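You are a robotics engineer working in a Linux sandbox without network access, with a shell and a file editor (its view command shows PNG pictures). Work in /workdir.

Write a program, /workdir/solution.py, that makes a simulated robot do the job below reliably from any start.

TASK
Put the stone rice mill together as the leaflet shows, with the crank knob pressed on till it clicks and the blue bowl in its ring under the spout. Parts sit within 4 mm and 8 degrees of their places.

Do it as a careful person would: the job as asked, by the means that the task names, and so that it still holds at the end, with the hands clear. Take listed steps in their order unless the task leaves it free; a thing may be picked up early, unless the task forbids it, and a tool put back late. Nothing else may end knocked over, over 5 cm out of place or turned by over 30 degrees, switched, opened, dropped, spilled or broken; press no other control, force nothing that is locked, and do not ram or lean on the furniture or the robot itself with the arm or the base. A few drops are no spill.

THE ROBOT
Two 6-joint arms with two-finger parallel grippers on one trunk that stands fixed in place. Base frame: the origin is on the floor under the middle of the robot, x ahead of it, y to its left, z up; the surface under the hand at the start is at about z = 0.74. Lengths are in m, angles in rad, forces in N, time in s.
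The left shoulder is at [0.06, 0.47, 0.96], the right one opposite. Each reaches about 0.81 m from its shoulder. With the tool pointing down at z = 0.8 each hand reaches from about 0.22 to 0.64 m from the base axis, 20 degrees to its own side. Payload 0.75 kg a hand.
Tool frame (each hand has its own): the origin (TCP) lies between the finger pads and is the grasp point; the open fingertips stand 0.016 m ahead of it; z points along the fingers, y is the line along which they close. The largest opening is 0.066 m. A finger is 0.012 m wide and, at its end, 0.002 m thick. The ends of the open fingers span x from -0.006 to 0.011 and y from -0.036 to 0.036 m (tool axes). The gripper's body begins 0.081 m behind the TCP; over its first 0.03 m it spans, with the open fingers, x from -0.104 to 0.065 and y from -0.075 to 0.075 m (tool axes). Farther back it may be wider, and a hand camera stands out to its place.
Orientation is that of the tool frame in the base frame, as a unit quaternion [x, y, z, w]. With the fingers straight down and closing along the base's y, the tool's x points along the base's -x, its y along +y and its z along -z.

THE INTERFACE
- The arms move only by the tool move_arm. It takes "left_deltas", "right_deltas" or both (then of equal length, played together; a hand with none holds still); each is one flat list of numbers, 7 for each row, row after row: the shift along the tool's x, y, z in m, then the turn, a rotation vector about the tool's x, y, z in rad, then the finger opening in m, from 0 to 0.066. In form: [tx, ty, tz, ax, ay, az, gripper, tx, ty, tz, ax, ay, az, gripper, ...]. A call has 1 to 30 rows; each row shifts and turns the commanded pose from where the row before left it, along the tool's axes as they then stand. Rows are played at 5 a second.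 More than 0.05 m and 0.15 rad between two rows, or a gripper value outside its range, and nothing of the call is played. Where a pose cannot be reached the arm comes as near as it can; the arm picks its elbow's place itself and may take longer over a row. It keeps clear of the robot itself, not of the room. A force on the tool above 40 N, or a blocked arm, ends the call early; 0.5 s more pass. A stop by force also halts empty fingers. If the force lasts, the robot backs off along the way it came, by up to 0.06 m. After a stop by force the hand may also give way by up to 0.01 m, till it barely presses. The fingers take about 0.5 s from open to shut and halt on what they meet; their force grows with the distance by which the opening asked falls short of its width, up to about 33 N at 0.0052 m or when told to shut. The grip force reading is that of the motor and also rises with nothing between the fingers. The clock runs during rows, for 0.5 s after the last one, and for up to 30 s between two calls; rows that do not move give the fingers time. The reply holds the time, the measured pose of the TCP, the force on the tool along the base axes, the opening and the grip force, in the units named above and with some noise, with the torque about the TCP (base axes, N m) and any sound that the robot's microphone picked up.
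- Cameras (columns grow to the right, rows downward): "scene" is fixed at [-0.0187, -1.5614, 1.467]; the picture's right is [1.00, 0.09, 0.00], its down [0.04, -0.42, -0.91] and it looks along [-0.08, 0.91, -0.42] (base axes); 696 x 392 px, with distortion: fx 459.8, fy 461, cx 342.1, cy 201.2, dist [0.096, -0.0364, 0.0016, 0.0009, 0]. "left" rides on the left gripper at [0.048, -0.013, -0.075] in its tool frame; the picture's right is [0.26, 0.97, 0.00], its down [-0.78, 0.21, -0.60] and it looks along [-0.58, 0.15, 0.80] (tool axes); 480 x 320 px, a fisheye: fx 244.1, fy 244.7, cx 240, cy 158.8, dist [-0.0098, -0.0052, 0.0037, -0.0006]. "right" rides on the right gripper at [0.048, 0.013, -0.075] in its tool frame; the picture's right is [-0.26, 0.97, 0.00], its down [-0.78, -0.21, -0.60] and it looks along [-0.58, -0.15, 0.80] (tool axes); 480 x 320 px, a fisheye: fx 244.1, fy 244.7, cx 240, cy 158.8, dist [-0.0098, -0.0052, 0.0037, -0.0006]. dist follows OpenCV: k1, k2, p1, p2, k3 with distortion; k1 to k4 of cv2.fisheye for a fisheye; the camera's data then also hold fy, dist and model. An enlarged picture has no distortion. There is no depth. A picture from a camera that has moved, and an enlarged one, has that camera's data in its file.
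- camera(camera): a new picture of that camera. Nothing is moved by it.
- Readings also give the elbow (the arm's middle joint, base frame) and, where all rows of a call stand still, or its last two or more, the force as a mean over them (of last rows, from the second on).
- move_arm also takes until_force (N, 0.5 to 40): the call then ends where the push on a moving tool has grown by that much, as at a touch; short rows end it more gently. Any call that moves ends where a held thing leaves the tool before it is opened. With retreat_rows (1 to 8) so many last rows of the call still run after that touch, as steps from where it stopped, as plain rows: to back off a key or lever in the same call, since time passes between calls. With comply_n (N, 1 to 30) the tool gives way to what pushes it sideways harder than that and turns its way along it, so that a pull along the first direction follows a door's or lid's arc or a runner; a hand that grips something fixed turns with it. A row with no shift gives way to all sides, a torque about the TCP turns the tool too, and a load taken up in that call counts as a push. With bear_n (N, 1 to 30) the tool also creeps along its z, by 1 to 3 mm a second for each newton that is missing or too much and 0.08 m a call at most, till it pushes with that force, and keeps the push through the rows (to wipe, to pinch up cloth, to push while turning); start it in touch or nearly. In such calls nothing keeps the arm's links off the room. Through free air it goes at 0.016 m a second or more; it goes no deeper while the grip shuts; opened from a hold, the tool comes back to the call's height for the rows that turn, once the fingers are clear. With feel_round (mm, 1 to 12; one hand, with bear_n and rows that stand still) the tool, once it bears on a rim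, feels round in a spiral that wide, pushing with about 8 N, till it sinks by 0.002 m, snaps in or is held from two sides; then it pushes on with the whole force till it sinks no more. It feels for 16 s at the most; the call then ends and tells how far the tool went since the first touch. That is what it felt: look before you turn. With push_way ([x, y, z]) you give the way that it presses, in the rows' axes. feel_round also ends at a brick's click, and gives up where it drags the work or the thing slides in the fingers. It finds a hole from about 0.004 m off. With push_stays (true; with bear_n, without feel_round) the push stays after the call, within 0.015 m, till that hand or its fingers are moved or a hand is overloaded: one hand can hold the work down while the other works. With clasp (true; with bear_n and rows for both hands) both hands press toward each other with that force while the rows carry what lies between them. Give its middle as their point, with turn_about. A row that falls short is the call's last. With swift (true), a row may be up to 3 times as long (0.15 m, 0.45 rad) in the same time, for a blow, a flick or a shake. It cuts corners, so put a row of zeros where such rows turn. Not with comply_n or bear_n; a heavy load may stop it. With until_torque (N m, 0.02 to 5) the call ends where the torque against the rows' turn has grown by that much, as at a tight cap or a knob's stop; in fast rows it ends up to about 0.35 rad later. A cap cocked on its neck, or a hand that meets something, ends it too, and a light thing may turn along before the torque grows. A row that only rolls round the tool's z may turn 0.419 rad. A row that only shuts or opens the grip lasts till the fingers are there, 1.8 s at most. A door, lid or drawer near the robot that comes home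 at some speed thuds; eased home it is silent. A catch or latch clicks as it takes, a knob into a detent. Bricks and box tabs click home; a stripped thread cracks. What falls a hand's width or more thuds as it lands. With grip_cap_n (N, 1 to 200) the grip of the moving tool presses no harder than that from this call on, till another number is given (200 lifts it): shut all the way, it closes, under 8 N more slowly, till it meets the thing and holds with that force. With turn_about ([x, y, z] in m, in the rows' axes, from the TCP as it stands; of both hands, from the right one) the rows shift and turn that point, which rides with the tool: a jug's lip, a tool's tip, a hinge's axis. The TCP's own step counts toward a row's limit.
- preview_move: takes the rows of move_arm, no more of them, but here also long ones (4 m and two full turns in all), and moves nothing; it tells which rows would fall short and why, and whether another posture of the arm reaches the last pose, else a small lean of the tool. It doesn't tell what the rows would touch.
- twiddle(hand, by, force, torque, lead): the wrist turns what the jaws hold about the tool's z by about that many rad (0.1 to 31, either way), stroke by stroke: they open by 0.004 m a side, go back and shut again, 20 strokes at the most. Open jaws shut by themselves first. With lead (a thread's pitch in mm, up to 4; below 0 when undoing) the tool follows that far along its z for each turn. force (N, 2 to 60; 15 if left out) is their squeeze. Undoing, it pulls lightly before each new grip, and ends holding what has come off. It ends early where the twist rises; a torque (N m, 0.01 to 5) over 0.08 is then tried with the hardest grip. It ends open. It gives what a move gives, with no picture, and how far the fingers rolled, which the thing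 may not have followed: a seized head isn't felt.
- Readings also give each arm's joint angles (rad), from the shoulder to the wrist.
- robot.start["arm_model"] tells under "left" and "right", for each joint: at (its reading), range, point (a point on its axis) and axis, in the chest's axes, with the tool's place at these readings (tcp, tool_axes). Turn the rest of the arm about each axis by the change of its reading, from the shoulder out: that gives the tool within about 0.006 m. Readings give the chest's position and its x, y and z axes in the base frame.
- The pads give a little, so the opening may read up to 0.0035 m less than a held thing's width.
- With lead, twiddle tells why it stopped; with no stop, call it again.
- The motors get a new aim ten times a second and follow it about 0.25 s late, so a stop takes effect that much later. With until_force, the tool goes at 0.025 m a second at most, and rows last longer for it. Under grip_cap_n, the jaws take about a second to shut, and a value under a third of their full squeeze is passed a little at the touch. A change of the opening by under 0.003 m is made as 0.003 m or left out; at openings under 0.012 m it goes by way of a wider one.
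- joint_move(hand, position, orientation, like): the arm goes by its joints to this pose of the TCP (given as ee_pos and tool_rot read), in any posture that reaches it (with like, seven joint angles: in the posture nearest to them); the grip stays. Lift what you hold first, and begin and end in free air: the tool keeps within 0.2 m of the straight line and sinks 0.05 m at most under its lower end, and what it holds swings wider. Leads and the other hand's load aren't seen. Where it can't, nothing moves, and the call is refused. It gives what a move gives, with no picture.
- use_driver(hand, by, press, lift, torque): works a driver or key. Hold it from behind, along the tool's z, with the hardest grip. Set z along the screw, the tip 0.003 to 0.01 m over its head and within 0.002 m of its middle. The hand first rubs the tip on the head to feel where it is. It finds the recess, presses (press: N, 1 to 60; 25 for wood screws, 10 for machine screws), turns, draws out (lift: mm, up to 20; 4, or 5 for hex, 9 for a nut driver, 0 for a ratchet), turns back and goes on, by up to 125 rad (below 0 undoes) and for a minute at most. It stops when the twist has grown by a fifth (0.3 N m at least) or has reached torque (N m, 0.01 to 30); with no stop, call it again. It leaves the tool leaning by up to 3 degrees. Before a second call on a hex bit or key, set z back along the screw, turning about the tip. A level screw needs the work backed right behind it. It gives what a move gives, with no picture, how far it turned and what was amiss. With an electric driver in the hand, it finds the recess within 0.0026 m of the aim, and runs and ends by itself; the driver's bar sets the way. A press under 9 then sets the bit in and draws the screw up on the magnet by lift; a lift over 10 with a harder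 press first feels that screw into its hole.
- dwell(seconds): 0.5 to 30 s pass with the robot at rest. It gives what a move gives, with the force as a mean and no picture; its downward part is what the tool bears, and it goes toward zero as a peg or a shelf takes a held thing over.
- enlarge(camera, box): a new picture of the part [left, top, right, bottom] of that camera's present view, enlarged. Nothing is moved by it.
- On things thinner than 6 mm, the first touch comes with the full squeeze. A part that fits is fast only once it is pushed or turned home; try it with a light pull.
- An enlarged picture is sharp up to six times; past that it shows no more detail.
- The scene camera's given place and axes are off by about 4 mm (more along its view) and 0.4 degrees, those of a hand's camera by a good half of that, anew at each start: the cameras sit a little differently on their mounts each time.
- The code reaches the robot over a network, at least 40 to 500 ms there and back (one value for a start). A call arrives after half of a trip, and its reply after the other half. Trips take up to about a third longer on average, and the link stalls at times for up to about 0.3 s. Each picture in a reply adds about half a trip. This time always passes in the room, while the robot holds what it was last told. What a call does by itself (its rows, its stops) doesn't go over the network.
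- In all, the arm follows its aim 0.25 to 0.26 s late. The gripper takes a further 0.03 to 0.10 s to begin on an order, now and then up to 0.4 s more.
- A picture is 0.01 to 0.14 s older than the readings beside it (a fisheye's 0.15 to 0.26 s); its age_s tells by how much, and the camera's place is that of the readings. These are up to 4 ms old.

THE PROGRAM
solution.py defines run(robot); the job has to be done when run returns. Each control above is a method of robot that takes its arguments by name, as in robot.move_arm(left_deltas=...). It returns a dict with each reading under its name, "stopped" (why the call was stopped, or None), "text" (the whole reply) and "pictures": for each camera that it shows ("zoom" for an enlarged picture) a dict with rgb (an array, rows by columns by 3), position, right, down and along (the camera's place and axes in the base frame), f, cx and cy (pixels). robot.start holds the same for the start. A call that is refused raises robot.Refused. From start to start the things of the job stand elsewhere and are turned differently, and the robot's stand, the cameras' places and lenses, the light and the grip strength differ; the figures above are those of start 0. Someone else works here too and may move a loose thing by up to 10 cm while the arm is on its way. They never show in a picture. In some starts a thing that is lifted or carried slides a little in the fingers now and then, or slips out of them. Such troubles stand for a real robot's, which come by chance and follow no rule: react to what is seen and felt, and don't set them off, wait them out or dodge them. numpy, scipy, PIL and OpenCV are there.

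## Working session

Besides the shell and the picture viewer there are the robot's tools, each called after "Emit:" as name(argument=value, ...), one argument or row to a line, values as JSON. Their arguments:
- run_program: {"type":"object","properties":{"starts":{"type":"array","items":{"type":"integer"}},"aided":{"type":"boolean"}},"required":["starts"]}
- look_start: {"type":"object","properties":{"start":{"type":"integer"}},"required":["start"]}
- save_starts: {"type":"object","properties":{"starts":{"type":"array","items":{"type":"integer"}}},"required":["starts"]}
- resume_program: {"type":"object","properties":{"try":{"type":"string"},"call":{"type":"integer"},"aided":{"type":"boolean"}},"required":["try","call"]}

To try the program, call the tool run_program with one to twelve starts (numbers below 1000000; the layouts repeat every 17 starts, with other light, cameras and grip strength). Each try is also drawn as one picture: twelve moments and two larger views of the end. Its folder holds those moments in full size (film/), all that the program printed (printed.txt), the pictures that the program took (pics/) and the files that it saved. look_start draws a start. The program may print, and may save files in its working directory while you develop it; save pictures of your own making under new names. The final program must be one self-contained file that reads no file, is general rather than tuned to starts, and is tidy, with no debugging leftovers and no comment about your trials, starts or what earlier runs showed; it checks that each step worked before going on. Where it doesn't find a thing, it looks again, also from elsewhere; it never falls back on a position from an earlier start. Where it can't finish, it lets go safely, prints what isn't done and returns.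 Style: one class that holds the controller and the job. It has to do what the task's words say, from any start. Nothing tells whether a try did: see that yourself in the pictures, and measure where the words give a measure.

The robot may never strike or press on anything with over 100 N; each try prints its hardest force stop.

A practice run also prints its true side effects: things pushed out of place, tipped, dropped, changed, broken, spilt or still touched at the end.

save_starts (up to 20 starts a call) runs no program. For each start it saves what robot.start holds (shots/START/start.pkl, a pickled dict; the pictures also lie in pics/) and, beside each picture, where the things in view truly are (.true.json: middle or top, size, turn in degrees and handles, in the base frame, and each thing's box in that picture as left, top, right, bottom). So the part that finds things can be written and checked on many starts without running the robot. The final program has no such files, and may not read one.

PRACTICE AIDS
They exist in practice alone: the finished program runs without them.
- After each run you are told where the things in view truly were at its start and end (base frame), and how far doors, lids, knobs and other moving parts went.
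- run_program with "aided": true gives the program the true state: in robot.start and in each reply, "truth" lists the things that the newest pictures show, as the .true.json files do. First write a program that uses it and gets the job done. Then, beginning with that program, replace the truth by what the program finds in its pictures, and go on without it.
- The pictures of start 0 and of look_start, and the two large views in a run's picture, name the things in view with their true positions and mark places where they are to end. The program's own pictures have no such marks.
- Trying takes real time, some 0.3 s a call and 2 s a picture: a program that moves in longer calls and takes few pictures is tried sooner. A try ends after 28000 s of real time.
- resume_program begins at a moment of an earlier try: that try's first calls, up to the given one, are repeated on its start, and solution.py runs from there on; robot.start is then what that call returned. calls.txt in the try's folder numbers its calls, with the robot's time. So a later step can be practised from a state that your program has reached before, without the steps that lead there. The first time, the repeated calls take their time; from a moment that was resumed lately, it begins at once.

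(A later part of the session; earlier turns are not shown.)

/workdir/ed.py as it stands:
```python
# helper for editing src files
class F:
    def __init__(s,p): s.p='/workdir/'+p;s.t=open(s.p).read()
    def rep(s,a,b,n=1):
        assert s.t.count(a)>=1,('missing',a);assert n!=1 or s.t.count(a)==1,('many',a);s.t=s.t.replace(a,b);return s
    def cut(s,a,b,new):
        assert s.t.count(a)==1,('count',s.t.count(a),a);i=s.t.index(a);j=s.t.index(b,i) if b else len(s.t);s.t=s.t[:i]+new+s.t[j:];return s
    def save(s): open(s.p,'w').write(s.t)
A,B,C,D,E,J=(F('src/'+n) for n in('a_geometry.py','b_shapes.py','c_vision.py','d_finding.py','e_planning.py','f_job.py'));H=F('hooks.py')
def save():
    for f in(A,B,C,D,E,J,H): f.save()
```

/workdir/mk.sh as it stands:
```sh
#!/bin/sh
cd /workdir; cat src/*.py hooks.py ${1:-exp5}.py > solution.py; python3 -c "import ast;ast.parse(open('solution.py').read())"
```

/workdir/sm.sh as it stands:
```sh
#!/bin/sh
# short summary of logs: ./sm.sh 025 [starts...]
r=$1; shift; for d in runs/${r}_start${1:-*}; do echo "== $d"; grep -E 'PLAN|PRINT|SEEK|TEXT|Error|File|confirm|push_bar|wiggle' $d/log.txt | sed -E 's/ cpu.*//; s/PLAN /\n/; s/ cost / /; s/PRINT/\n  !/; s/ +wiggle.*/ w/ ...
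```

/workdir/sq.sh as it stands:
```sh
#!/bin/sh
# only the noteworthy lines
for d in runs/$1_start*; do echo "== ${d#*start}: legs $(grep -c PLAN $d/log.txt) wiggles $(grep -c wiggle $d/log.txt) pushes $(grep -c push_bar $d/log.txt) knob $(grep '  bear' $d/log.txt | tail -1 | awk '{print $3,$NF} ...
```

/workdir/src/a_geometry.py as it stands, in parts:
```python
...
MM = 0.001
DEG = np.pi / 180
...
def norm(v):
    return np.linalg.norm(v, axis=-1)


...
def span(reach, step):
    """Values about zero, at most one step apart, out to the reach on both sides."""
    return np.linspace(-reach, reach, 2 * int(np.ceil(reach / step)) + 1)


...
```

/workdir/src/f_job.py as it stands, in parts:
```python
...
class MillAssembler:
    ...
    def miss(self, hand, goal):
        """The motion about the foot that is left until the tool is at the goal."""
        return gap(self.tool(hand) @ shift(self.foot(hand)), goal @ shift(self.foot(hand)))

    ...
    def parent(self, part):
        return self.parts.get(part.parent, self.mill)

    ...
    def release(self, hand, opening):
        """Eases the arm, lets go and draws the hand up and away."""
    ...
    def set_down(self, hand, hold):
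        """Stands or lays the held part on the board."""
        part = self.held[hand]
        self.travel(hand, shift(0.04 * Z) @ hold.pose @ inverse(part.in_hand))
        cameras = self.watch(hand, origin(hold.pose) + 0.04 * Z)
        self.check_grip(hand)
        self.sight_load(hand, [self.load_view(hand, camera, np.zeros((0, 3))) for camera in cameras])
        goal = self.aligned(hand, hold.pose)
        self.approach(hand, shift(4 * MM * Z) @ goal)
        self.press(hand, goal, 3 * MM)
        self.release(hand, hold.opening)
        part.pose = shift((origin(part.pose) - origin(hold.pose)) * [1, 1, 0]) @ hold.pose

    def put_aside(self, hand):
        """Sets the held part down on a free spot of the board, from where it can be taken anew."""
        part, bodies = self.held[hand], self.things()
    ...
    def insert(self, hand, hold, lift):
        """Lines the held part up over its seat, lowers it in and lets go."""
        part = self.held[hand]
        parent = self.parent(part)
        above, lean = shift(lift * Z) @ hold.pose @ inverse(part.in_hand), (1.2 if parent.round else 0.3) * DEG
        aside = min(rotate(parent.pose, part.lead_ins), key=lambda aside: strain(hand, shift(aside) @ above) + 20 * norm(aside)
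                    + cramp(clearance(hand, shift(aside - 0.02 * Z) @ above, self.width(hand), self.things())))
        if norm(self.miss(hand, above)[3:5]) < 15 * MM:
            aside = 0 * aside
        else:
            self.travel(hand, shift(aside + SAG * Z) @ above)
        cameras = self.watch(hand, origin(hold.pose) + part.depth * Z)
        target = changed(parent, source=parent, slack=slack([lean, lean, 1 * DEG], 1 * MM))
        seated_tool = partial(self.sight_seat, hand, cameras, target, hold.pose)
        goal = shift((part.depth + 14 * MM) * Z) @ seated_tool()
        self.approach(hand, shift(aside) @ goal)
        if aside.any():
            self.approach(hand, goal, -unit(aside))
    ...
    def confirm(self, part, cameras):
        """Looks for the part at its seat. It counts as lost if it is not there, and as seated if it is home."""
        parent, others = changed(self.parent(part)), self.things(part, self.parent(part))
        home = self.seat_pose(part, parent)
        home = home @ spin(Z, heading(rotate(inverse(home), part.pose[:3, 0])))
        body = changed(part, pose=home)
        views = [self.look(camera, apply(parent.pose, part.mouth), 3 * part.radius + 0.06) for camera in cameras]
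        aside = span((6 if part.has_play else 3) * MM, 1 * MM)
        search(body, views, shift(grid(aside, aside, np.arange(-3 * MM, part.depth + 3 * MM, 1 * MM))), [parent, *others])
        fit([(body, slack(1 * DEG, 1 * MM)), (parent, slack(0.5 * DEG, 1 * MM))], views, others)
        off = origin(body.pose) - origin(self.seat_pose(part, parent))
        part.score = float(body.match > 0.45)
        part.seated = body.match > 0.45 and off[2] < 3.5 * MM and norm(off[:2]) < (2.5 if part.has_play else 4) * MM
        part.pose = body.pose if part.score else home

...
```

```bash
cd /workdir; grep -v '^    s' runs/040_start127/log.txt | cut -c1-190 | head -90
```

```text
SNAP 444 
  fingers 449 66.0 -> 65.5  0N
    review#0 grip 0.88 [354.7 -30.7 781.3] t0 y0
    review#1 knob 0.77 [351.6 216.1 763.6] t0 y0
    review#2 hopper 0.51 [ 639.7 -489.8  786.6] t0 y0
    review#3 bowl 0.93 [ 324.1 -271.3  773.2] t0 y0
PLAN grip right cost 3.3 45 seat t=688 cpu 1.6
    identify#4 grip 0.85 [353.  -31.6 779.2] t0 y0 cpu 0.7
  refresh#5 grip 1.00 [353.  -31.6 779.2] t0 y0 cpu 0.9
  approached c465 [ 0.2  0.8 -0.5]
  fingers 466 0.0 -> 25.5  33N
    rose 35 of 30
 insert 467 45 [ 0.75  0.64  1.11  0.02  0.6  -0.03]
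  carried c468 [-1.   3.   7.2] [ 0.75  0.65  0.78  0.02  0.95 -0.03]
  watch 2 0.24
  load#6 c472 grip 0.88 slid [-1.  -0.1  1. ] [-0.3 -0.5  0.3] tilt 1.0 | tgt 0.51/83 [-1.3  0.5  2. ] rel [ 2.7 -2.4 26. ] cpu 0.2
  load#7 c472 grip 0.89 slid [-0.  -0.  -0.2] [ 0.  0. -0.] tilt 1.0 | tgt 0.87/82 [ 1.7  2.8 -1.1] rel [-0.4 -4.8 29.3] cpu 0.2
  approached c476 [ 0.1 -0.5 -0.4]
  load#8 c479 grip 0.89 slid [ 0.1  0.1 -0. ] [ 0.  0. -0.] tilt 0.5 | tgt 0.88/96 [ 1.6  2.6 -1.3] rel [-0.2  1.  14.1] cpu 0.2
  approached c482 [-0.3 -1.3  2.9]
    press
  pressed c505 to 3.4
  wiggle 2.0
    press
  pressed c509 to -1.0
  load#9 c512 grip 0.89 slid [ 0.9  0.2 -1. ] [-0.1  2.8  0.1] tilt 1.6 | tgt 0.71/117 [ 1.5  2.8 -1.7] rel [  0.6   1.  -64.4] cpu 0.2
  load#10 c512 grip 0.89 slid [ 0.  -0.   0.1] [-0.  0.  0.] tilt 1.6 | tgt 0.70/101 [ 3.2  4.  -0.1] rel [ -1.   -0.1 -66.1] cpu 0.2
  fingers 513 50.8 -> 50.3  0N
    rose 43 of 47
  confirm#11 grip 0.88/137 0.70 [ 3.3  2.9 -2.6] False
  RAISE insert the grip did not stay in its seat
PRINT Trouble: the grip did not stay in its seat.
    rose 46 of 50
  fingers 522 66.0 -> 65.9  0N
SNAP 522 
    review#12 knob 0.77 [351.8 216.3 763.6] t0 y0
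    review#13 hopper 0.63 [ 640.3 -490.3  786.5] t0 y0
    review#14 bowl 0.93 [ 324.1 -271.5  773.4] t0 y0
PLAN grip right cost 2.7 45 seat t=784 cpu 0.0
  refresh#15 grip 1.00 [543.2 -11.4 956.3] t0 y44 cpu 0.2
  approached c537 [-0.4 -0.6 -0.2]
  fingers 538 0.0 -> 25.2  33N
    rose 26 of 30
 insert 539 45 [ 0.75  0.64  1.11  0.02  0.6  -0.03]
  watch 2 0.24
  load#16 c543 grip 0.89 slid [-1.2  0.   0.7] [ 0.1 -0.6 -0.1] tilt 0.3 | tgt 0.70/179 [-0.3  0.4  0.9] rel [  2.    1.3 -39.2] cpu 0.2
  load#17 c543 grip 0.89 slid [ 0.   0.  -0.3] [ 0.1  0.  -0.1] tilt 0.2 | tgt 0.88/141 [ 1.   1.7 -2.1] rel [  0.6  -0.2 -36. ] cpu 0.2
  approached c543 [-0.7 -0.2 49.1]
  load#18 c546 grip 0.89 slid [0. 0. 0.] [-0.  0.  0.] tilt 0.2 | tgt 0.89/159 [ 1.   1.8 -1.8] rel [  0.7  -0.3 -36.3] cpu 0.2
  approached c546 [-0.9  0.4 35.8]
    press
  pressed c548 to 24.6
  wiggle 2.0
    press
  pressed c563 to -0.2
  load#19 c566 grip 0.87 slid [ 0.9 -0.  -0.8] [-0.5  2.2  0.5] tilt 1.6 | tgt 0.65/105 [ 1.2  1.1 -1.7] rel [  2.2   1.8 -64.6] cpu 0.3
  load#20 c566 grip 0.88 slid [ 0.2 -0.1  0.2] [ 0.1  0.  -0.1] tilt 1.6 | tgt 0.70/109 [ 3.9  3.1 -0.6] rel [ -0.5  -0.3 -66. ] cpu 0.2
  fingers 567 50.8 -> 51.1  0N
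    rose 47 of 48
  confirm#21 grip 0.88/153 0.71 [ 3.3  2.3 -2.4] False
  RAISE insert the grip did not stay in its seat
PRINT Trouble: the grip did not stay in its seat.
    rose 47 of 50
  fingers 576 66.0 -> 65.9  0N
SNAP 576 
    review#22 knob 0.78 [351.8 216.  763.6] t0 y0
    review#23 hopper 0.72 [ 640.4 -490.2  786.5] t0 y0
    review#24 bowl 0.94 [ 324.  -271.4  773.4] t0 y0
PLAN grip right cost 2.7 45 seat t=856 cpu 0.0
  refresh#25 grip 1.00 [544.1 -11.9 956.4] t0 y44 cpu 0.2
  approached c592 [-0.1  1.7  0.7]
  fingers 593 0.0 -> 25.5  33N
    rose 26 of 30
 insert 594 45 [ 0.75  0.64  1.11  0.02  0.6  -0.03]
  watch 2 0.24
  load#26 c598 grip 0.89 slid [-1.2  0.7 -0.5] [-0.7  0.5  0.7] tilt 1.5 | tgt 0.62/181 [2.7 2.  2.1] rel [  0.4   1.7 -40. ] cpu 0.2
  load#27 c598 grip 0.89 slid [-0.1  0.  -0.1] [ 0.  0. -0.] tilt 1.5 | tgt 0.88/181 [ 2.8  3.3 -1.5] rel [  0.2   0.3 -36.3] cpu 0.2
  approached c598 [-0.1  0.2 50. ]
  load#28 c601 grip 0.88 slid [-0.1  0.1 -0.1] [-0.  0.  0.] tilt 1.5 | tgt 0.89/184 [ 3.5  4.2 -1.5] rel [ -0.3  -0.2 -36. ] cpu 0.2
  approached c601 [ 0.4  0.7 35.2]
    press
  pressed c602 to 28.3
  wiggle 2.0
    press
  pressed c618 to 0.1
  load#29 c621 grip 0.78 slid [ 1.5 -1.  -1.3] [ 0.9  1.5 -0.9] tilt 1.2 | tgt 0.75/112 [ 4.3  3.5 -1.6] rel [ -0.4  -0.  -64. ] cpu 0.3
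  fingers 622 50.8 -> 51.1  0N
    rose 47 of 49
  confirm#30 grip 0.88/143 0.77 [ 3.6  2.9 -2.9] False
  RAISE insert the grip did not stay in its seat
```

```bash
cd /workdir; export OMP_NUM_THREADS=1; cat > e1.py <<'E'
from ed import *
J.rep('''        if norm(self.miss(hand, above)[3:5]) < 15 * MM:
            aside = 0 * aside
''','''        miss = self.miss(hand, above)
        if norm(miss[:3]) < 10 * DEG and norm(miss[3:5]) < 15 * MM:
            aside = 0 * aside
''')
J.rep('''        self.release(hand, hold.opening)
        self.confirm(part, cameras)
''','''        self.release(hand, hold.opening)
        if parent.round:
            parent.pose = target.pose
        self.confirm(part, cameras)
''')
J.rep("aside = span((6 if part.has_play else 3) * MM, 1 * MM)","aside = span(6 * MM, 1 * MM)")
J.rep("(2.5 if part.has_play else 4) * MM","(2.5 if part.has_play else 8) * MM")
save()
E
python3 e1.py; ./mk.sh
```

```text
(no output)
```

Emit:
resume_program(
  try="038_start127",
  call=444,
)

```text
start 127: the program ran to its end; ended at 1027 s after 268 calls; force stops 0; side effects: none; picture: runs/041_start127/film.png
truly, at the start (base frame, m): mill base middle [0.541, -0.149, 0.808], turned -90.0 degrees; pivot peg middle [0.544, -0.527, 0.775], turned -76.0 degrees; bronze bush middle [0.511, -0.342, 0.761], turned 60.0 degrees; top stone middle [0.503, 0.164, 0.782], turned 101.0 degrees; crank pin middle [0.331, -0.367, 0.797], turned 113.0 degrees; crank grip middle [0.354, -0.029, 0.779], turned -155.0 degrees; rice hopper middle [0.645, -0.484, 0.785], turned 20.0 degrees; small blue bowl middle [0.326, -0.27, 0.773], turned 89.0 degrees; crank knob middle [0.35, 0.22, 0.762], turned -59.0 degrees; mill board middle [0.501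, -0.122, 0.753], turned -90.0 degrees
truly, at the end (base frame, m): mill base middle [0.542, -0.149, 0.808], turned -90.0 degrees; top stone middle [0.543, -0.072, 0.894], turned 90.0 degrees; crank pin middle [0.544, -0.007, 0.949], turned -127.0 degrees; crank grip middle [0.544, -0.006, 0.956], turned -98.0 degrees; rice hopper middle [0.505, -0.089, 0.921], turned 65.0 degrees; small blue bowl middle [0.543, -0.262, 0.785], turned 105.0 degrees; crank knob middle [0.544, -0.007, 0.996], turned 180.0 degrees
```

```bash
cd /workdir; rm -f resume.txt; ./mk.sh
```

```text
(no output)
```

Emit:
run_program(
  starts=[136,138,139,141,142,144,145,146,148,149,151,152],
)

```text
start 136: the program ran to its end; ended at 805 s after 734 calls; force stops 0; side effects: none; picture: runs/042_start136/film.png
truly, at the start (base frame, m): mill base middle [0.482, -0.097, 0.808], turned -89.0 degrees; pivot peg middle [0.476, -0.524, 0.748], turned -7.0 degrees; bronze bush middle [0.401, -0.327, 0.761], turned -45.0 degrees; top stone middle [0.43, 0.173, 0.782], turned 87.0 degrees; crank pin middle [0.274, -0.318, 0.797], turned 160.0 degrees; crank grip middle [0.323, 0.091, 0.779], turned -126.0 degrees; rice hopper middle [0.516, -0.376, 0.785], turned 49.0 degrees; small blue bowl middle [0.304, -0.102, 0.773], turned -178.0 degrees; crank knob middle [0.311, 0.319, 0.762], turned 133.0 degrees; mill board middle [0.441, -0.071, 0.753], turned -89.0 degrees
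truly, at the end (base frame, m): mill base middle [0.482, -0.098, 0.808], turned -89.0 degrees; pivot peg middle [0.481, -0.04, 0.863], turned 126.0 degrees; bronze bush middle [0.481, -0.039, 0.873], turned -5.0 degrees; top stone middle [0.481, -0.022, 0.894], turned 92.0 degrees; crank pin middle [0.479, 0.043, 0.949], turned -108.0 degrees; crank grip middle [0.479, 0.044, 0.956], turned 114.0 degrees; rice hopper middle [0.444, -0.04, 0.921], turned 80.0 degrees; small blue bowl middle [0.485, -0.21, 0.785], turned 172.0 degrees; crank knob middle [0.479, 0.043, 0.996], turned 14.0 degrees

start 138: the program ran to its end; ended at 984 s after 798 calls; force stops 0; side effects: none; picture: runs/042_start138/film.png
truly, at the start (base frame, m): mill base middle [0.525, 0.074, 0.808], turned -164.0 degrees; pivot peg middle [0.561, -0.366, 0.748], turned 178.0 degrees; bronze bush middle [0.478, -0.249, 0.761], turned -91.0 degrees; top stone middle [0.657, 0.38, 0.782], turned 62.0 degrees; crank pin middle [0.363, -0.3, 0.785], turned -140.0 degrees; crank grip middle [0.497, 0.267, 0.779], turned -14.0 degrees; rice hopper middle [0.698, -0.18, 0.785], turned -126.0 degrees; small blue bowl middle [0.396, -0.168, 0.774], turned -104.0 degrees; crank knob middle [0.49, 0.457, 0.762], turned -13.0 degrees; mill board middle [0.551, 0.078, 0.753], turned -90.0 degrees
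truly, at the end (base frame, m): mill base middle [0.525, 0.074, 0.808], turned -164.0 degrees; bronze bush middle [0.58, 0.088, 0.873], turned -59.0 degrees; top stone middle [0.598, 0.092, 0.894], turned 16.0 degrees; crank pin middle [0.661, 0.11, 0.949], turned -108.0 degrees; crank grip middle [0.661, 0.109, 0.956], turned 60.0 degrees; rice hopper middle [0.57, 0.125, 0.921], turned -79.0 degrees; small blue bowl middle [0.416, 0.042, 0.785], turned -98.0 degrees; crank knob middle [0.661, 0.11, 0.996], turned 63.0 degrees

start 139: the program ran to its end; ended at 1230 s after 826 calls; force stops 0; side effects: none; picture: runs/042_start139/film.png
truly, at the start (base frame, m): mill base middle [0.534, -0.09, 0.808], turned -92.0 degrees; pivot peg middle [0.491, -0.275, 0.775], turned -26.0 degrees; bronze bush middle [0.401, -0.401, 0.761], turned -110.0 degrees; top stone middle [0.499, 0.164, 0.782], turned -11.0 degrees; crank pin middle [0.429, -0.294, 0.797], turned -77.0 degrees; crank grip middle [0.351, 0.154, 0.779], turned 26.0 degrees; rice hopper middle [0.578, -0.344, 0.785], turned -124.0 degrees; small blue bowl middle [0.343, -0.172, 0.773], turned -121.0 degrees; crank knob middle [0.332, 0.227, 0.762], turned -29.0 degrees; mill board middle [0.495, -0.061, 0.753], turned -92.0 degrees
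truly, at the end (base frame, m): mill base middle [0.534, -0.089, 0.808], turned -92.0 degrees; bronze bush middle [0.538, -0.032, 0.873], turned 48.0 degrees; top stone middle [0.539, -0.014, 0.894], turned 88.0 degrees; crank pin middle [0.542, 0.052, 0.949], turned -37.0 degrees; crank grip middle [0.542, 0.052, 0.956], turned 157.0 degrees; rice hopper middle [0.5, -0.03, 0.921], turned -97.0 degrees; small blue bowl middle [0.529, -0.201, 0.785], turned -121.0 degrees; crank knob middle [0.542, 0.052, 0.996], turned -153.0 degrees

start 141: the program ran to its end; ended at 920 s after 795 calls; force stops 0; side effects: none; picture: runs/042_start141/film.png
truly, at the start (base frame, m): mill base middle [0.54, -0.031, 0.808], turned -89.0 degrees; pivot peg middle [0.374, -0.383, 0.775], turned 169.0 degrees; bronze bush middle [0.444, -0.448, 0.753], turned 0.0 degrees; top stone middle [0.587, 0.281, 0.782], turned -32.0 degrees; crank pin middle [0.429, -0.24, 0.797], turned 19.0 degrees; crank grip middle [0.355, 0.255, 0.779], turned 15.0 degrees; rice hopper middle [0.56, -0.368, 0.785], turned 117.0 degrees; small blue bowl middle [0.339, -0.065, 0.773], turned 115.0 degrees; crank knob middle [0.327, 0.128, 0.762], turned -54.0 degrees; mill board middle [0.5, -0.004, 0.753], turned -89.0 degrees
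truly, at the end (base frame, m): mill base middle [0.541, -0.031, 0.808], turned -89.0 degrees; pivot peg middle [0.54, 0.026, 0.863], turned -56.0 degrees; bronze bush middle [0.541, 0.026, 0.873], turned 128.0 degrees; top stone middle [0.542, 0.043, 0.894], turned 90.0 degrees; crank pin middle [0.541, 0.108, 0.949], turned 44.0 degrees; crank grip middle [0.542, 0.108, 0.956], turned 119.0 degrees; rice hopper middle [0.503, 0.026, 0.921], turned 56.0 degrees; small blue bowl middle [0.542, -0.143, 0.785], turned 98.0 degrees; crank knob middle [0.541, 0.108, 0.996], turned 79.0 degrees

start 142: the program ran to its end; ended at 1031 s after 753 calls; force stops 0; side effects: none; picture: runs/042_start142/film.png
truly, at the start (base frame, m): mill base middle [0.533, 0.054, 0.808], turned -89.0 degrees; pivot peg middle [0.349, 0.104, 0.775], turned 2.0 degrees; bronze bush middle [0.543, -0.186, 0.761], turned 163.0 degrees; top stone middle [0.562, 0.378, 0.782], turned -98.0 degrees; crank pin middle [0.417, -0.325, 0.797], turned -3.0 degrees; crank grip middle [0.423, 0.376, 0.779], turned 95.0 degrees; rice hopper middle [0.692, -0.184, 0.773], turned 109.0 degrees; small blue bowl middle [0.337, 0.005, 0.773], turned -2.0 degrees; crank knob middle [0.429, 0.435, 0.762], turned -15.0 degrees; mill board middle [0.492, 0.08, 0.753], turned -89.0 degrees
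truly, at the end (base frame, m): mill base middle [0.533, 0.054, 0.808], turned -89.0 degrees; pivot peg middle [0.532, 0.111, 0.863], turned 5.0 degrees; top stone middle [0.532, 0.129, 0.894], turned 91.0 degrees; crank pin middle [0.531, 0.195, 0.949], turned 59.0 degrees; crank grip middle [0.531, 0.195, 0.956], turned 34.0 degrees; rice hopper middle [0.495, 0.11, 0.921], turned 138.0 degrees; small blue bowl middle [0.537, -0.059, 0.785], turned -29.0 degrees; crank knob middle [0.531, 0.195, 0.996], turned -86.0 degrees; purple puto pack middle [0.496, -0.635, 0.762], turned 3.0 degrees

start 144: the program ran to its end; ended at 922 s after 715 calls; force stops 0; side effects: none; picture: runs/042_start144/film.png
truly, at the start (base frame, m): mill base middle [0.541, -0.149, 0.808], turned -90.0 degrees; pivot peg middle [0.544, -0.527, 0.775], turned -76.0 degrees; bronze bush middle [0.511, -0.342, 0.761], turned 60.0 degrees; top stone middle [0.503, 0.164, 0.782], turned 101.0 degrees; crank pin middle [0.331, -0.367, 0.797], turned 113.0 degrees; crank grip middle [0.354, -0.029, 0.779], turned -155.0 degrees; rice hopper middle [0.645, -0.484, 0.785], turned 20.0 degrees; small blue bowl middle [0.326, -0.27, 0.773], turned 89.0 degrees; crank knob middle [0.35, 0.22, 0.762], turned -59.0 degrees; mill board middle [0.501, -0.122, 0.753], turned -90.0 degrees
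truly, at the end (base frame, m): mill base middle [0.542, -0.149, 0.808], turned -90.0 degrees; bronze bush middle [0.543, -0.091, 0.873], turned 19.0 degrees; top stone middle [0.544, -0.073, 0.894], turned 90.0 degrees; crank pin middle [0.545, -0.008, 0.949], turned -123.0 degrees; crank grip middle [0.545, -0.008, 0.956], turned -106.0 degrees; rice hopper middle [0.506, -0.09, 0.921], turned 64.0 degrees; small blue bowl middle [0.542, -0.262, 0.785], turned 103.0 degrees; crank knob middle [0.545, -0.008, 0.996], turned -180.0 degrees

start 145: the program ran to its end; ended at 1091 s after 819 calls; force stops 0; side effects: none; picture: runs/042_start145/film.png
truly, at the start (base frame, m): mill base middle [0.559, 0.139, 0.808], turned -3.0 degrees; pivot peg middle [0.39, -0.274, 0.748], turned -1.0 degrees; bronze bush middle [0.399, -0.123, 0.761], turned 27.0 degrees; top stone middle [0.543, 0.427, 0.782], turned 165.0 degrees; crank pin middle [0.586, -0.233, 0.797], turned -7.0 degrees; crank grip middle [0.398, 0.361, 0.779], turned 179.0 degrees; rice hopper middle [0.633, -0.141, 0.785], turned -35.0 degrees; small blue bowl middle [0.315, -0.118, 0.773], turned 2.0 degrees; crank knob middle [0.316, 0.256, 0.762], turned -169.0 degrees; mill board middle [0.484, 0.181, 0.753], turned -89.0 degrees
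truly, at the end (base frame, m): mill base middle [0.56, 0.138, 0.808], turned -3.0 degrees; pivot peg middle [0.502, 0.141, 0.863], turned -155.0 degrees; bronze bush middle [0.503, 0.142, 0.873], turned 146.0 degrees; top stone middle [0.486, 0.142, 0.894], turned 178.0 degrees; crank grip middle [0.42, 0.145, 0.956], turned 147.0 degrees; rice hopper middle [0.502, 0.103, 0.921], turned -23.0 degrees; small blue bowl middle [0.672, 0.133, 0.785], turned 41.0 degrees; crank knob middle [0.42, 0.145, 0.996], turned 168.0 degrees; purple puto pack middle [0.496, -0.535, 0.762], turned 3.0 degrees; mill board middle [0.484, 0.181, 0.753], turned -89.0 degrees

start 146: the program ran to its end; ended at 820 s after 669 calls; force stops 0; side effects: none; picture: runs/042_start146/film.png
truly, at the start (base frame, m): mill base middle [0.491, -0.099, 0.808], turned -90.0 degrees; pivot peg middle [0.492, -0.459, 0.775], turned -36.0 degrees; bronze bush middle [0.402, -0.388, 0.761], turned 126.0 degrees; top stone middle [0.497, 0.211, 0.782], turned 45.0 degrees; crank pin middle [0.453, -0.391, 0.797], turned -86.0 degrees; crank grip middle [0.295, 0.057, 0.779], turned 0.0 degrees; rice hopper middle [0.663, -0.427, 0.761], turned -92.0 degrees; small blue bowl middle [0.309, -0.217, 0.773], turned -177.0 degrees; crank knob middle [0.284, 0.227, 0.762], turned -82.0 degrees; mill board middle [0.451, -0.072, 0.753], turned -90.0 degrees
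truly, at the end (base frame, m): mill base middle [0.491, -0.099, 0.808], turned -90.0 degrees; pivot peg middle [0.492, -0.042, 0.863], turned 7.0 degrees; bronze bush middle [0.492, -0.042, 0.873], turned 174.0 degrees; top stone middle [0.493, -0.024, 0.894], turned 89.0 degrees; crank pin middle [0.495, 0.041, 0.949], turned -177.0 degrees; crank grip middle [0.495, 0.041, 0.956], turned -105.0 degrees; rice hopper middle [0.704, -0.555, 0.761], turned 95.0 degrees; small blue bowl middle [0.309, -0.217, 0.773], turned -177.0 degrees; crank knob middle [0.495, 0.041, 0.996], turned 37.0 degrees; steamer cloth middle [0.772, -0.638, 0.766], its own corners [[0.665, -0.589, 0.756], [0.659, -0.688, 0.742], [0.813, -0.71, 0.74], [0.782, -0.583, 0.811]], 22% lying open; mill board middle [0.451, -0.072, 0.753], turned -90.0 degrees

start 148: the program ran to its end; ended at 1191 s after 848 calls; force stops 0; side effects: none; picture: runs/042_start148/film.png
truly, at the start (base frame, m): mill base middle [0.544, -0.107, 0.808], turned -90.0 degrees; pivot peg middle [0.521, -0.371, 0.775], turned 101.0 degrees; bronze bush middle [0.394, -0.113, 0.761], turned 50.0 degrees; top stone middle [0.579, 0.213, 0.782], turned -34.0 degrees; crank pin middle [0.327, -0.363, 0.797], turned 124.0 degrees; crank grip middle [0.424, 0.116, 0.779], turned 86.0 degrees; rice hopper middle [0.677, -0.343, 0.785], turned 106.0 degrees; small blue bowl middle [0.353, -0.25, 0.773], turned 126.0 degrees; crank knob middle [0.437, 0.241, 0.762], turned 150.0 degrees; mill board middle [0.504, -0.079, 0.753], turned -90.0 degrees
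truly, at the end (base frame, m): mill base middle [0.545, -0.106, 0.808], turned -90.0 degrees; bronze bush middle [0.546, -0.049, 0.873], turned -105.0 degrees; top stone middle [0.548, -0.032, 0.894], turned 90.0 degrees; crank pin middle [0.547, 0.034, 0.949], turned 168.0 degrees; crank grip middle [0.548, 0.035, 0.956], turned -6.0 degrees; rice hopper middle [0.509, -0.048, 0.921], turned 136.0 degrees; small blue bowl middle [0.544, -0.218, 0.785], turned 125.0 degrees; crank knob middle [0.547, 0.034, 0.996], turned 30.0 degrees

start 149: the program ran to its end; ended at 926 s after 810 calls; force stops 1, the hardest at 44 N; side effects: none; picture: runs/042_start149/film.png
truly, at the start (base frame, m): mill base middle [0.541, 0.001, 0.808], turned -90.0 degrees; pivot peg middle [0.377, -0.421, 0.748], turned -175.0 degrees; bronze bush middle [0.46, -0.361, 0.761], turned 28.0 degrees; top stone middle [0.507, 0.321, 0.782], turned -76.0 degrees; crank pin middle [0.469, -0.293, 0.797], turned 65.0 degrees; crank grip middle [0.406, 0.192, 0.779], turned -109.0 degrees; rice hopper middle [0.701, -0.304, 0.773], turned -114.0 degrees; small blue bowl middle [0.324, 0.05, 0.773], turned -146.0 degrees; crank knob middle [0.328, 0.38, 0.762], turned -33.0 degrees; mill board middle [0.501, 0.028, 0.753], turned -90.0 degrees
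truly, at the end (base frame, m): mill base middle [0.542, 0.001, 0.808], turned -90.0 degrees; pivot peg middle [0.542, 0.059, 0.863], turned -101.0 degrees; bronze bush middle [0.543, 0.059, 0.873], turned -102.0 degrees; top stone middle [0.543, 0.077, 0.894], turned 90.0 degrees; crank pin middle [0.544, 0.142, 0.949], turned 117.0 degrees; crank grip middle [0.544, 0.142, 0.956], turned 2.0 degrees; rice hopper middle [0.505, 0.06, 0.921], turned -99.0 degrees; small blue bowl middle [0.54, -0.111, 0.785], turned -177.0 degrees; crank knob middle [0.544, 0.142, 0.996], turned 73.0 degrees

start 151: the program ran to its end; ended at 999 s after 832 calls; force stops 0; side effects: none; picture: runs/042_start151/film.png
truly, at the start (base frame, m): mill base middle [0.496, 0.222, 0.808], turned -89.0 degrees; pivot peg middle [0.294, -0.199, 0.748], turned -179.0 degrees; bronze bush middle [0.353, -0.058, 0.761], turned 178.0 degrees; top stone middle [0.538, 0.52, 0.782], turned -128.0 degrees; crank pin middle [0.295, 0.072, 0.797], turned 132.0 degrees; crank grip middle [0.391, 0.505, 0.779], turned 57.0 degrees; rice hopper middle [0.578, 0.005, 0.785], turned 31.0 degrees; small blue bowl middle [0.325, 0.195, 0.773], turned 67.0 degrees; crank knob middle [0.236, 0.298, 0.75], turned -32.0 degrees; mill board middle [0.456, 0.248, 0.753], turned -89.0 degrees
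truly, at the end (base frame, m): mill base middle [0.497, 0.222, 0.808], turned -89.0 degrees; pivot peg middle [0.494, 0.279, 0.863], turned 13.0 degrees; bronze bush middle [0.494, 0.279, 0.873], turned -105.0 degrees; top stone middle [0.493, 0.297, 0.894], turned 91.0 degrees; crank pin middle [0.492, 0.362, 0.949], turned 179.0 degrees; crank grip middle [0.491, 0.362, 0.956], turned 46.0 degrees; rice hopper middle [0.455, 0.278, 0.921], turned 47.0 degrees; small blue bowl middle [0.501, 0.11, 0.785], turned 84.0 degrees; crank knob middle [0.492, 0.362, 0.996], turned -162.0 degrees; purple puto pack middle [0.446, -0.485, 0.762], turned 3.0 degrees; mill board middle [0.456, 0.248, 0.753], turned -89.0 degrees

start 152: the program ran to its end; ended at 1004 s after 854 calls; force stops 1, the hardest at 40 N; side effects: none; picture: runs/042_start152/film.png
truly, at the start (base frame, m): mill base middle [0.546, -0.073, 0.808], turned -89.0 degrees; pivot peg middle [0.538, -0.348, 0.775], turned 172.0 degrees; bronze bush middle [0.492, -0.304, 0.761], turned -12.0 degrees; top stone middle [0.566, 0.245, 0.782], turned -28.0 degrees; crank pin middle [0.366, -0.412, 0.797], turned -8.0 degrees; crank grip middle [0.417, 0.216, 0.779], turned 101.0 degrees; rice hopper middle [0.715, -0.294, 0.773], turned 26.0 degrees; small blue bowl middle [0.371, -0.274, 0.773], turned 16.0 degrees; crank knob middle [0.403, 0.332, 0.762], turned 54.0 degrees; mill board middle [0.506, -0.046, 0.753], turned -89.0 degrees
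truly, at the end (base frame, m): mill base middle [0.549, -0.073, 0.808], turned -89.0 degrees; top stone middle [0.549, 0.003, 0.894], turned 92.0 degrees; crank pin middle [0.547, 0.069, 0.949], turned 40.0 degrees; crank grip middle [0.546, 0.068, 0.956], turned -137.0 degrees; rice hopper middle [0.51, -0.015, 0.921], turned 58.0 degrees; small blue bowl middle [0.55, -0.186, 0.785], turned 32.0 degrees; crank knob middle [0.547, 0.069, 0.996], turned 145.0 degrees
```

```bash
cd /workdir; ./sq.sh 042; ./sm.sh 042 146 | cut -c1-220
```

```text
== 136: legs 10 wiggles 1 pushes 2 knob -8 True pokes 0 bowl [ 0.4  0.2 -0. ] True
  SEEK bowl [ 0.32 -0.12  0.77]
== 138: legs 13 wiggles 9 pushes 0 knob -8 True pokes 0 bowl [ 0.1  0.  -0.4] True
== 139: legs 11 wiggles 2 pushes 3 knob -9 True pokes 0 bowl [-0.6  0.6 -0.2] True
  SEEK bush [ 0.41 -0.4   0.76]
== 141: legs 11 wiggles 6 pushes 1 knob -9 True pokes 0 bowl [ 0.5 -0.  -0.5] True
PRINT Trying again: the knob did not go in.
== 142: legs 12 wiggles 8 pushes 0 knob -9 True pokes 0 bowl [ 1.5  0.3 -0. ] True
  SEEK bowl [0.34 0.01 0.77]
== 144: legs 9 wiggles 2 pushes 2 knob -9 True pokes 0 bowl [0.5 0.1 0. ] True
== 145: legs 12 wiggles 4 pushes 0 knob -10 True pokes 1 bowl [ 0.5 -0.4 -0.4] True
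== 146: legs 7 wiggles 1 pushes 1 knob -10 True pokes 0 bowl 
  STOP stopped in row 6 (right hand): the held thing left the tool
PRINT Trouble: the right arm was stopped: stopped in row 6 (right hand): the held thing left the tool
  SEEK hopper [ 0.55 -0.44  0.87]
PRINT Trouble: the hopper was not found.
  SEEK hopper [ 0.55 -0.44  0.87]
PRINT Trouble: the hopper was not found.
    raise RuntimeError(f'the {part.name} was not found')
RuntimeError: the hopper was not found
== 148: legs 11 wiggles 4 pushes 3 knob -8 True pokes 0 bowl [-0.8  1.2 -0.3] True
== 149: legs 10 wiggles 7 pushes 3 knob -9 True pokes 0 bowl [-1.1  1.1 -0.2] True
  STOP stopped in row 1 (right hand): the force on the tool passed its limit at 44 N 
PRINT Trouble: the right arm was stopped: stopped in row 1 (right hand): the force on the tool passed its limit at 44 N 
== 151: legs 12 wiggles 3 pushes 2 knob -7 True pokes 0 bowl [1.  0.3 0.1] True
== 152: legs 10 wiggles 3 pushes 3 knob -9 True pokes 0 bowl [-0.4 -1.  -0.5] True
  STOP stopped in row 1 (left hand): the force on the tool passed its limit at 40 N 
PRINT Trouble: the left arm was stopped: stopped in row 1 (left hand): the force on the tool passed its limit at 40 N 
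== runs/042_start146
peg right 2.3 15 seat t=121 ok#15 0.87/125 0.74 [ 0.3 0.3 -0.1] True
bush right 2.6 20 seat t=190 ok#25 0.89/213 0.87 [ 0. -0. -0.1] True
stone left 4.3 30 seat t=256 w ok#35 0.81/315 0.80 [ 1.5 -0.9 0.2] True push c268 -35.0
pin right 2.9 40 seat t=386 ok#49 0.83/200 0.80 [-0.6 0.2 -1.5] True
grip left 2.4 30 seat t=454 ok#57 0.89/184 0.91 [ 0.2 0.3 -0.5] True
knob left 3.3 30 seat t=528 heard: snap ok#65 0.86/228 0.90 [-0.3 0.7 -0.2] True
hopper right 8.3 22 [ 0.3 -0.01 0.76] t=599
 ! Trouble: the right arm was stopped: stopped in row 6 (right hand): the held thing left the tool; the commanded pose is now the measured one. SEEK hopper [ 0.55 -0.44 0.87]
 ! Trouble: the hopper was not found. SEEK hopper [ 0.55 -0.44 0.87]
 ! Trouble: the hopper was not found. raise RuntimeError(f'the {part.name} was not found')
RuntimeError: the hopper was not found File "solution.py", line 1994, in run File "solution.py", line 1856, in run File "solution.py", line 1838, in persist File "solution.py", line 1972, in print
```

```bash
cd /workdir; sed -n '/PLAN hopper/,$p' runs/042_start146/log.txt | grep -v '^    s' | cut -c1-170 | head -90; for s in 149 152; do grep -B14 -A8 STOP runs/042_start$s/log.txt | cut -c1-170; done
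```

```text
PLAN hopper right cost 8.3 22 [ 0.3  -0.01  0.76] t=599 cpu 2.6
  refresh#69 hopper 1.00 [ 665.3 -428.6  760.6] t74 y0 cpu 0.4
  approached c520 [ 0.8 -0.9  0.3]
  fingers 521 0.0 -> 53.3  28N
    rose 29 of 30
 set_down 522 21
  STOP stopped in row 6 (right hand): the held thing left the tool; the commanded pose is now the measured one
  RAISE play the right arm was stopped: stopped in row 6 (right hand): the held thing left the tool; the commanded pose is now the measured one
PRINT Trouble: the right arm was stopped: stopped in row 6 (right hand): the held thing left the tool; the commanded pose is now the measured one.
  fingers 524 66.0 -> 65.5  0N
    rose 75 of 63
SNAP 527 
  SEEK hopper [ 0.55 -0.44  0.87]
  scan 528 right [ 0.55 -0.44  0.87]
  scan 532 left [0.37 0.21 0.75]
  scan 535 left [0.55 0.23 0.75]
  scan 539 left [ 0.33 -0.01  0.75]
    identify#70 hopper 0.18 [ 724.4 -629.2  759.5] t69 y51 cpu 0.8
  scan 544 right [ 0.37 -0.35  0.75]
  scan 546 right [ 0.55 -0.37  0.75]
  scan 548 right [ 0.33 -0.13  0.75]
  scan 552 left [0.31 0.35 0.75]
  scan 554 left [0.55 0.39 0.75]
  scan 557 left [0.59 0.03 0.75]
  scan 563 right [ 0.31 -0.49  0.75]
  scan 565 right [ 0.55 -0.53  0.75]
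  scan 567 right [ 0.59 -0.17  0.75]
  scan 571 left [0.25 0.13 0.75]
    identify#71 hopper 0.06 [596.6  62.7 882.3] t180 y180 cpu 0.4
  scan 574 left [0.45 0.08 0.75]
    identify#72 hopper 0.17 [212.9  92.7 760.4] t74 y-103 cpu 1.0
    identify#73 hopper 0.15 [241.5 -68.8 760.6] t75 y-176 cpu 0.7
  scan 578 left [ 0.35 -0.22  0.75]
    identify#74 hopper 0.14 [209.1 -87.9 760.9] t74 y-107 cpu 1.3
  scan 581 left [0.65 0.23 0.75]
  scan 587 right [ 0.25 -0.27  0.75]
    identify#75 hopper 0.13 [440.8   5.8 922.7] t72 y90 cpu 3.4
  scan 590 right [ 0.45 -0.22  0.75]
    identify#76 hopper 0.08 [ 252.6 -182.3  772. ] t0 y0 cpu 1.3
    identify#77 hopper 0.13 [ 212.2 -101.9  760.6] t73 y97 cpu 0.7
  scan 594 right [0.35 0.08 0.75]
  scan 596 right [ 0.65 -0.37  0.75]
  RAISE survey the hopper was not found
PRINT Trouble: the hopper was not found.
SNAP 599 
  SEEK hopper [ 0.55 -0.44  0.87]
  scan 600 right [ 0.55 -0.44  0.87]
  scan 604 left [0.37 0.21 0.75]
  scan 607 left [0.55 0.23 0.75]
  scan 611 left [ 0.33 -0.01  0.75]
    identify#78 hopper 0.18 [ 722.7 -626.1  760.2] t70 y51 cpu 0.9
  scan 616 right [ 0.37 -0.35  0.75]
  scan 618 right [ 0.55 -0.37  0.75]
  scan 620 right [ 0.33 -0.13  0.75]
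  scan 624 left [0.31 0.35 0.75]
  scan 626 left [0.55 0.39 0.75]
  scan 629 left [0.59 0.03 0.75]
  scan 635 right [ 0.31 -0.49  0.75]
  scan 637 right [ 0.55 -0.53  0.75]
  scan 639 right [ 0.59 -0.17  0.75]
  scan 643 left [0.25 0.13 0.75]
    identify#79 hopper 0.06 [597.3  62.2 882.2] t180 y180 cpu 0.4
  scan 646 left [0.45 0.08 0.75]
    identify#80 hopper 0.19 [213.3  93.5 760.8] t76 y-104 cpu 0.9
    identify#81 hopper 0.17 [241.4 -69.9 761.2] t75 y-179 cpu 0.8
  scan 650 left [ 0.35 -0.22  0.75]
    identify#82 hopper 0.14 [208.4 -86.1 760.5] t72 y-105 cpu 1.3
  scan 653 left [0.65 0.23 0.75]
  scan 659 right [ 0.25 -0.27  0.75]
    identify#83 hopper 0.11 [454.2 -25.2 923.2] t72 y134 cpu 2.9
  scan 662 right [ 0.45 -0.22  0.75]
    identify#84 hopper 0.08 [ 253.  -182.1  772.2] t0 y0 cpu 1.2
    identify#85 hopper 0.16 [ 212.  -102.   760.4] t73 y101 cpu 0.6
  scan 666 right [0.35 0.08 0.75]
  scan 668 right [ 0.65 -0.37  0.75]
  RAISE survey the hopper was not found
PRINT Trouble: the hopper was not found.
on.py", line 1398, in survey
    raise RuntimeError(f'the {part.name} was not found')
RuntimeError: the hopper was not found

During handling of the above exception, another exception occurred:

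Traceback (most recent call last):
  File "solution.py", line 1994, in run
    try: m.run()
         ~~~~~^^
  File "solution.py", line 1856, in run
    while steps and self.persist(steps[0][1]):
                    ~~~~~~~~~~~~^^^^^^^^^^^^^
PRINT Trouble: the right arm was stopped: stopped in row 1 (right hand): the force on the tool passed its limit at 44 N (the readings are from after the stop); the comman
    rose 63 of 50
  fingers 102 66.0 -> 66.0  0N
SNAP 102 
    review#11 peg 0.79 [ 386.6 -421.5  748.5] t91 y95
    review#12 bush 0.82 [ 468.8 -360.6  762.3] t0 y0
    review#13 stone 0.79 [510.2 336.6 771.6] t0 y-75
    s327 err [-0.2  1.4  1.5] [0.1 0.2 0.4] aim [0.9 1.1 8.8] F [ 5. -1.  4.]
  approached c327 [0.9 1.  1.5]
    s328 err [ 5.5 -7.  11. ] [ 0.1 -0.9 -0.2] aim [ 1.8  1.3 19.7] F [19.  1. -0.]
    s329 err [ 4.8 -7.7  7.1] [-0.2 -0.9 -1.5] aim [ 1.7  2.4 23.9] F [22. -1. -1.]
    s330 err [ 3.5 -2.3  1.4] [-0.2  0.1 -1.5] aim [ 1.3  9.4 23.2] F [20. -3. -1.]
    s331 err [ 3.8 -2.   0.3] [-0.2  0.1 -0.4] aim [ 1.5 16.7 23.2] F [21. -4.  0.]
    s332 err [ 3.1 -2.3 -1.2] [ 0.3 -0.  -0.3] aim [ 1.2 23.8 22. ] F [ 6. -5. -3.]
    s333 err [ 2.5 -6.8 -1.7] [ 0.1  0.2 -0.4] aim [ 0.7 26.5 20.3] F [17. -6.  0.]
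    s334 err [  1.4 -10.2  -1.8] [ 0.1  0.2 -1.1] aim [ 0.4 26.1 18.6] F [ 8. -6.  1.]
    s335 err [ 0.  -9.9 -2.1] [-0.1  0.7 -2.5] aim [ 0.4 26.2 16.7] F [10. -5. -1.]
    s336 err [  0.1 -14.8  -5.6] [ 0.3  0.9 -2.9] aim [ 1.6 21.2 11.5] F [-15.  -5.  -2.]
    s337 err [ -0.7 -10.5  -4.6] [-0.   0.7 -3.8] aim [ 2.  16.8  7.8] F [-18.  -4.   0.]
    s338 err [ 0.3 -6.  -5.1] [ 0.1  0.8 -3.4] aim [ 2.1 12.2  4.2] F [-22.  -3.   2.]
  stone#49 c339 left -6.8 match 0.71
  STOP stopped in row 1 (left hand): the force on the tool passed its limit at 40 N (the readings are from after the stop); the commanded pose is now the measured one
  RAISE play the left arm was stopped: stopped in row 1 (left hand): the force on the tool passed its limit at 40 N (the readings are from after the stop); the commanded 
PRINT Trouble: the left arm was stopped: stopped in row 1 (left hand): the force on the tool passed its limit at 40 N (the readings are from after the stop); the commande
    rose 63 of 50
  fingers 344 66.0 -> 66.0  0N
  stone#50 c348 left -4.4 match 0.77
 push_bar c348 -4.4
  poke left [86. 25. 30.] [-0.18 -0.18 -0.97]
  watch 2 0.25
```

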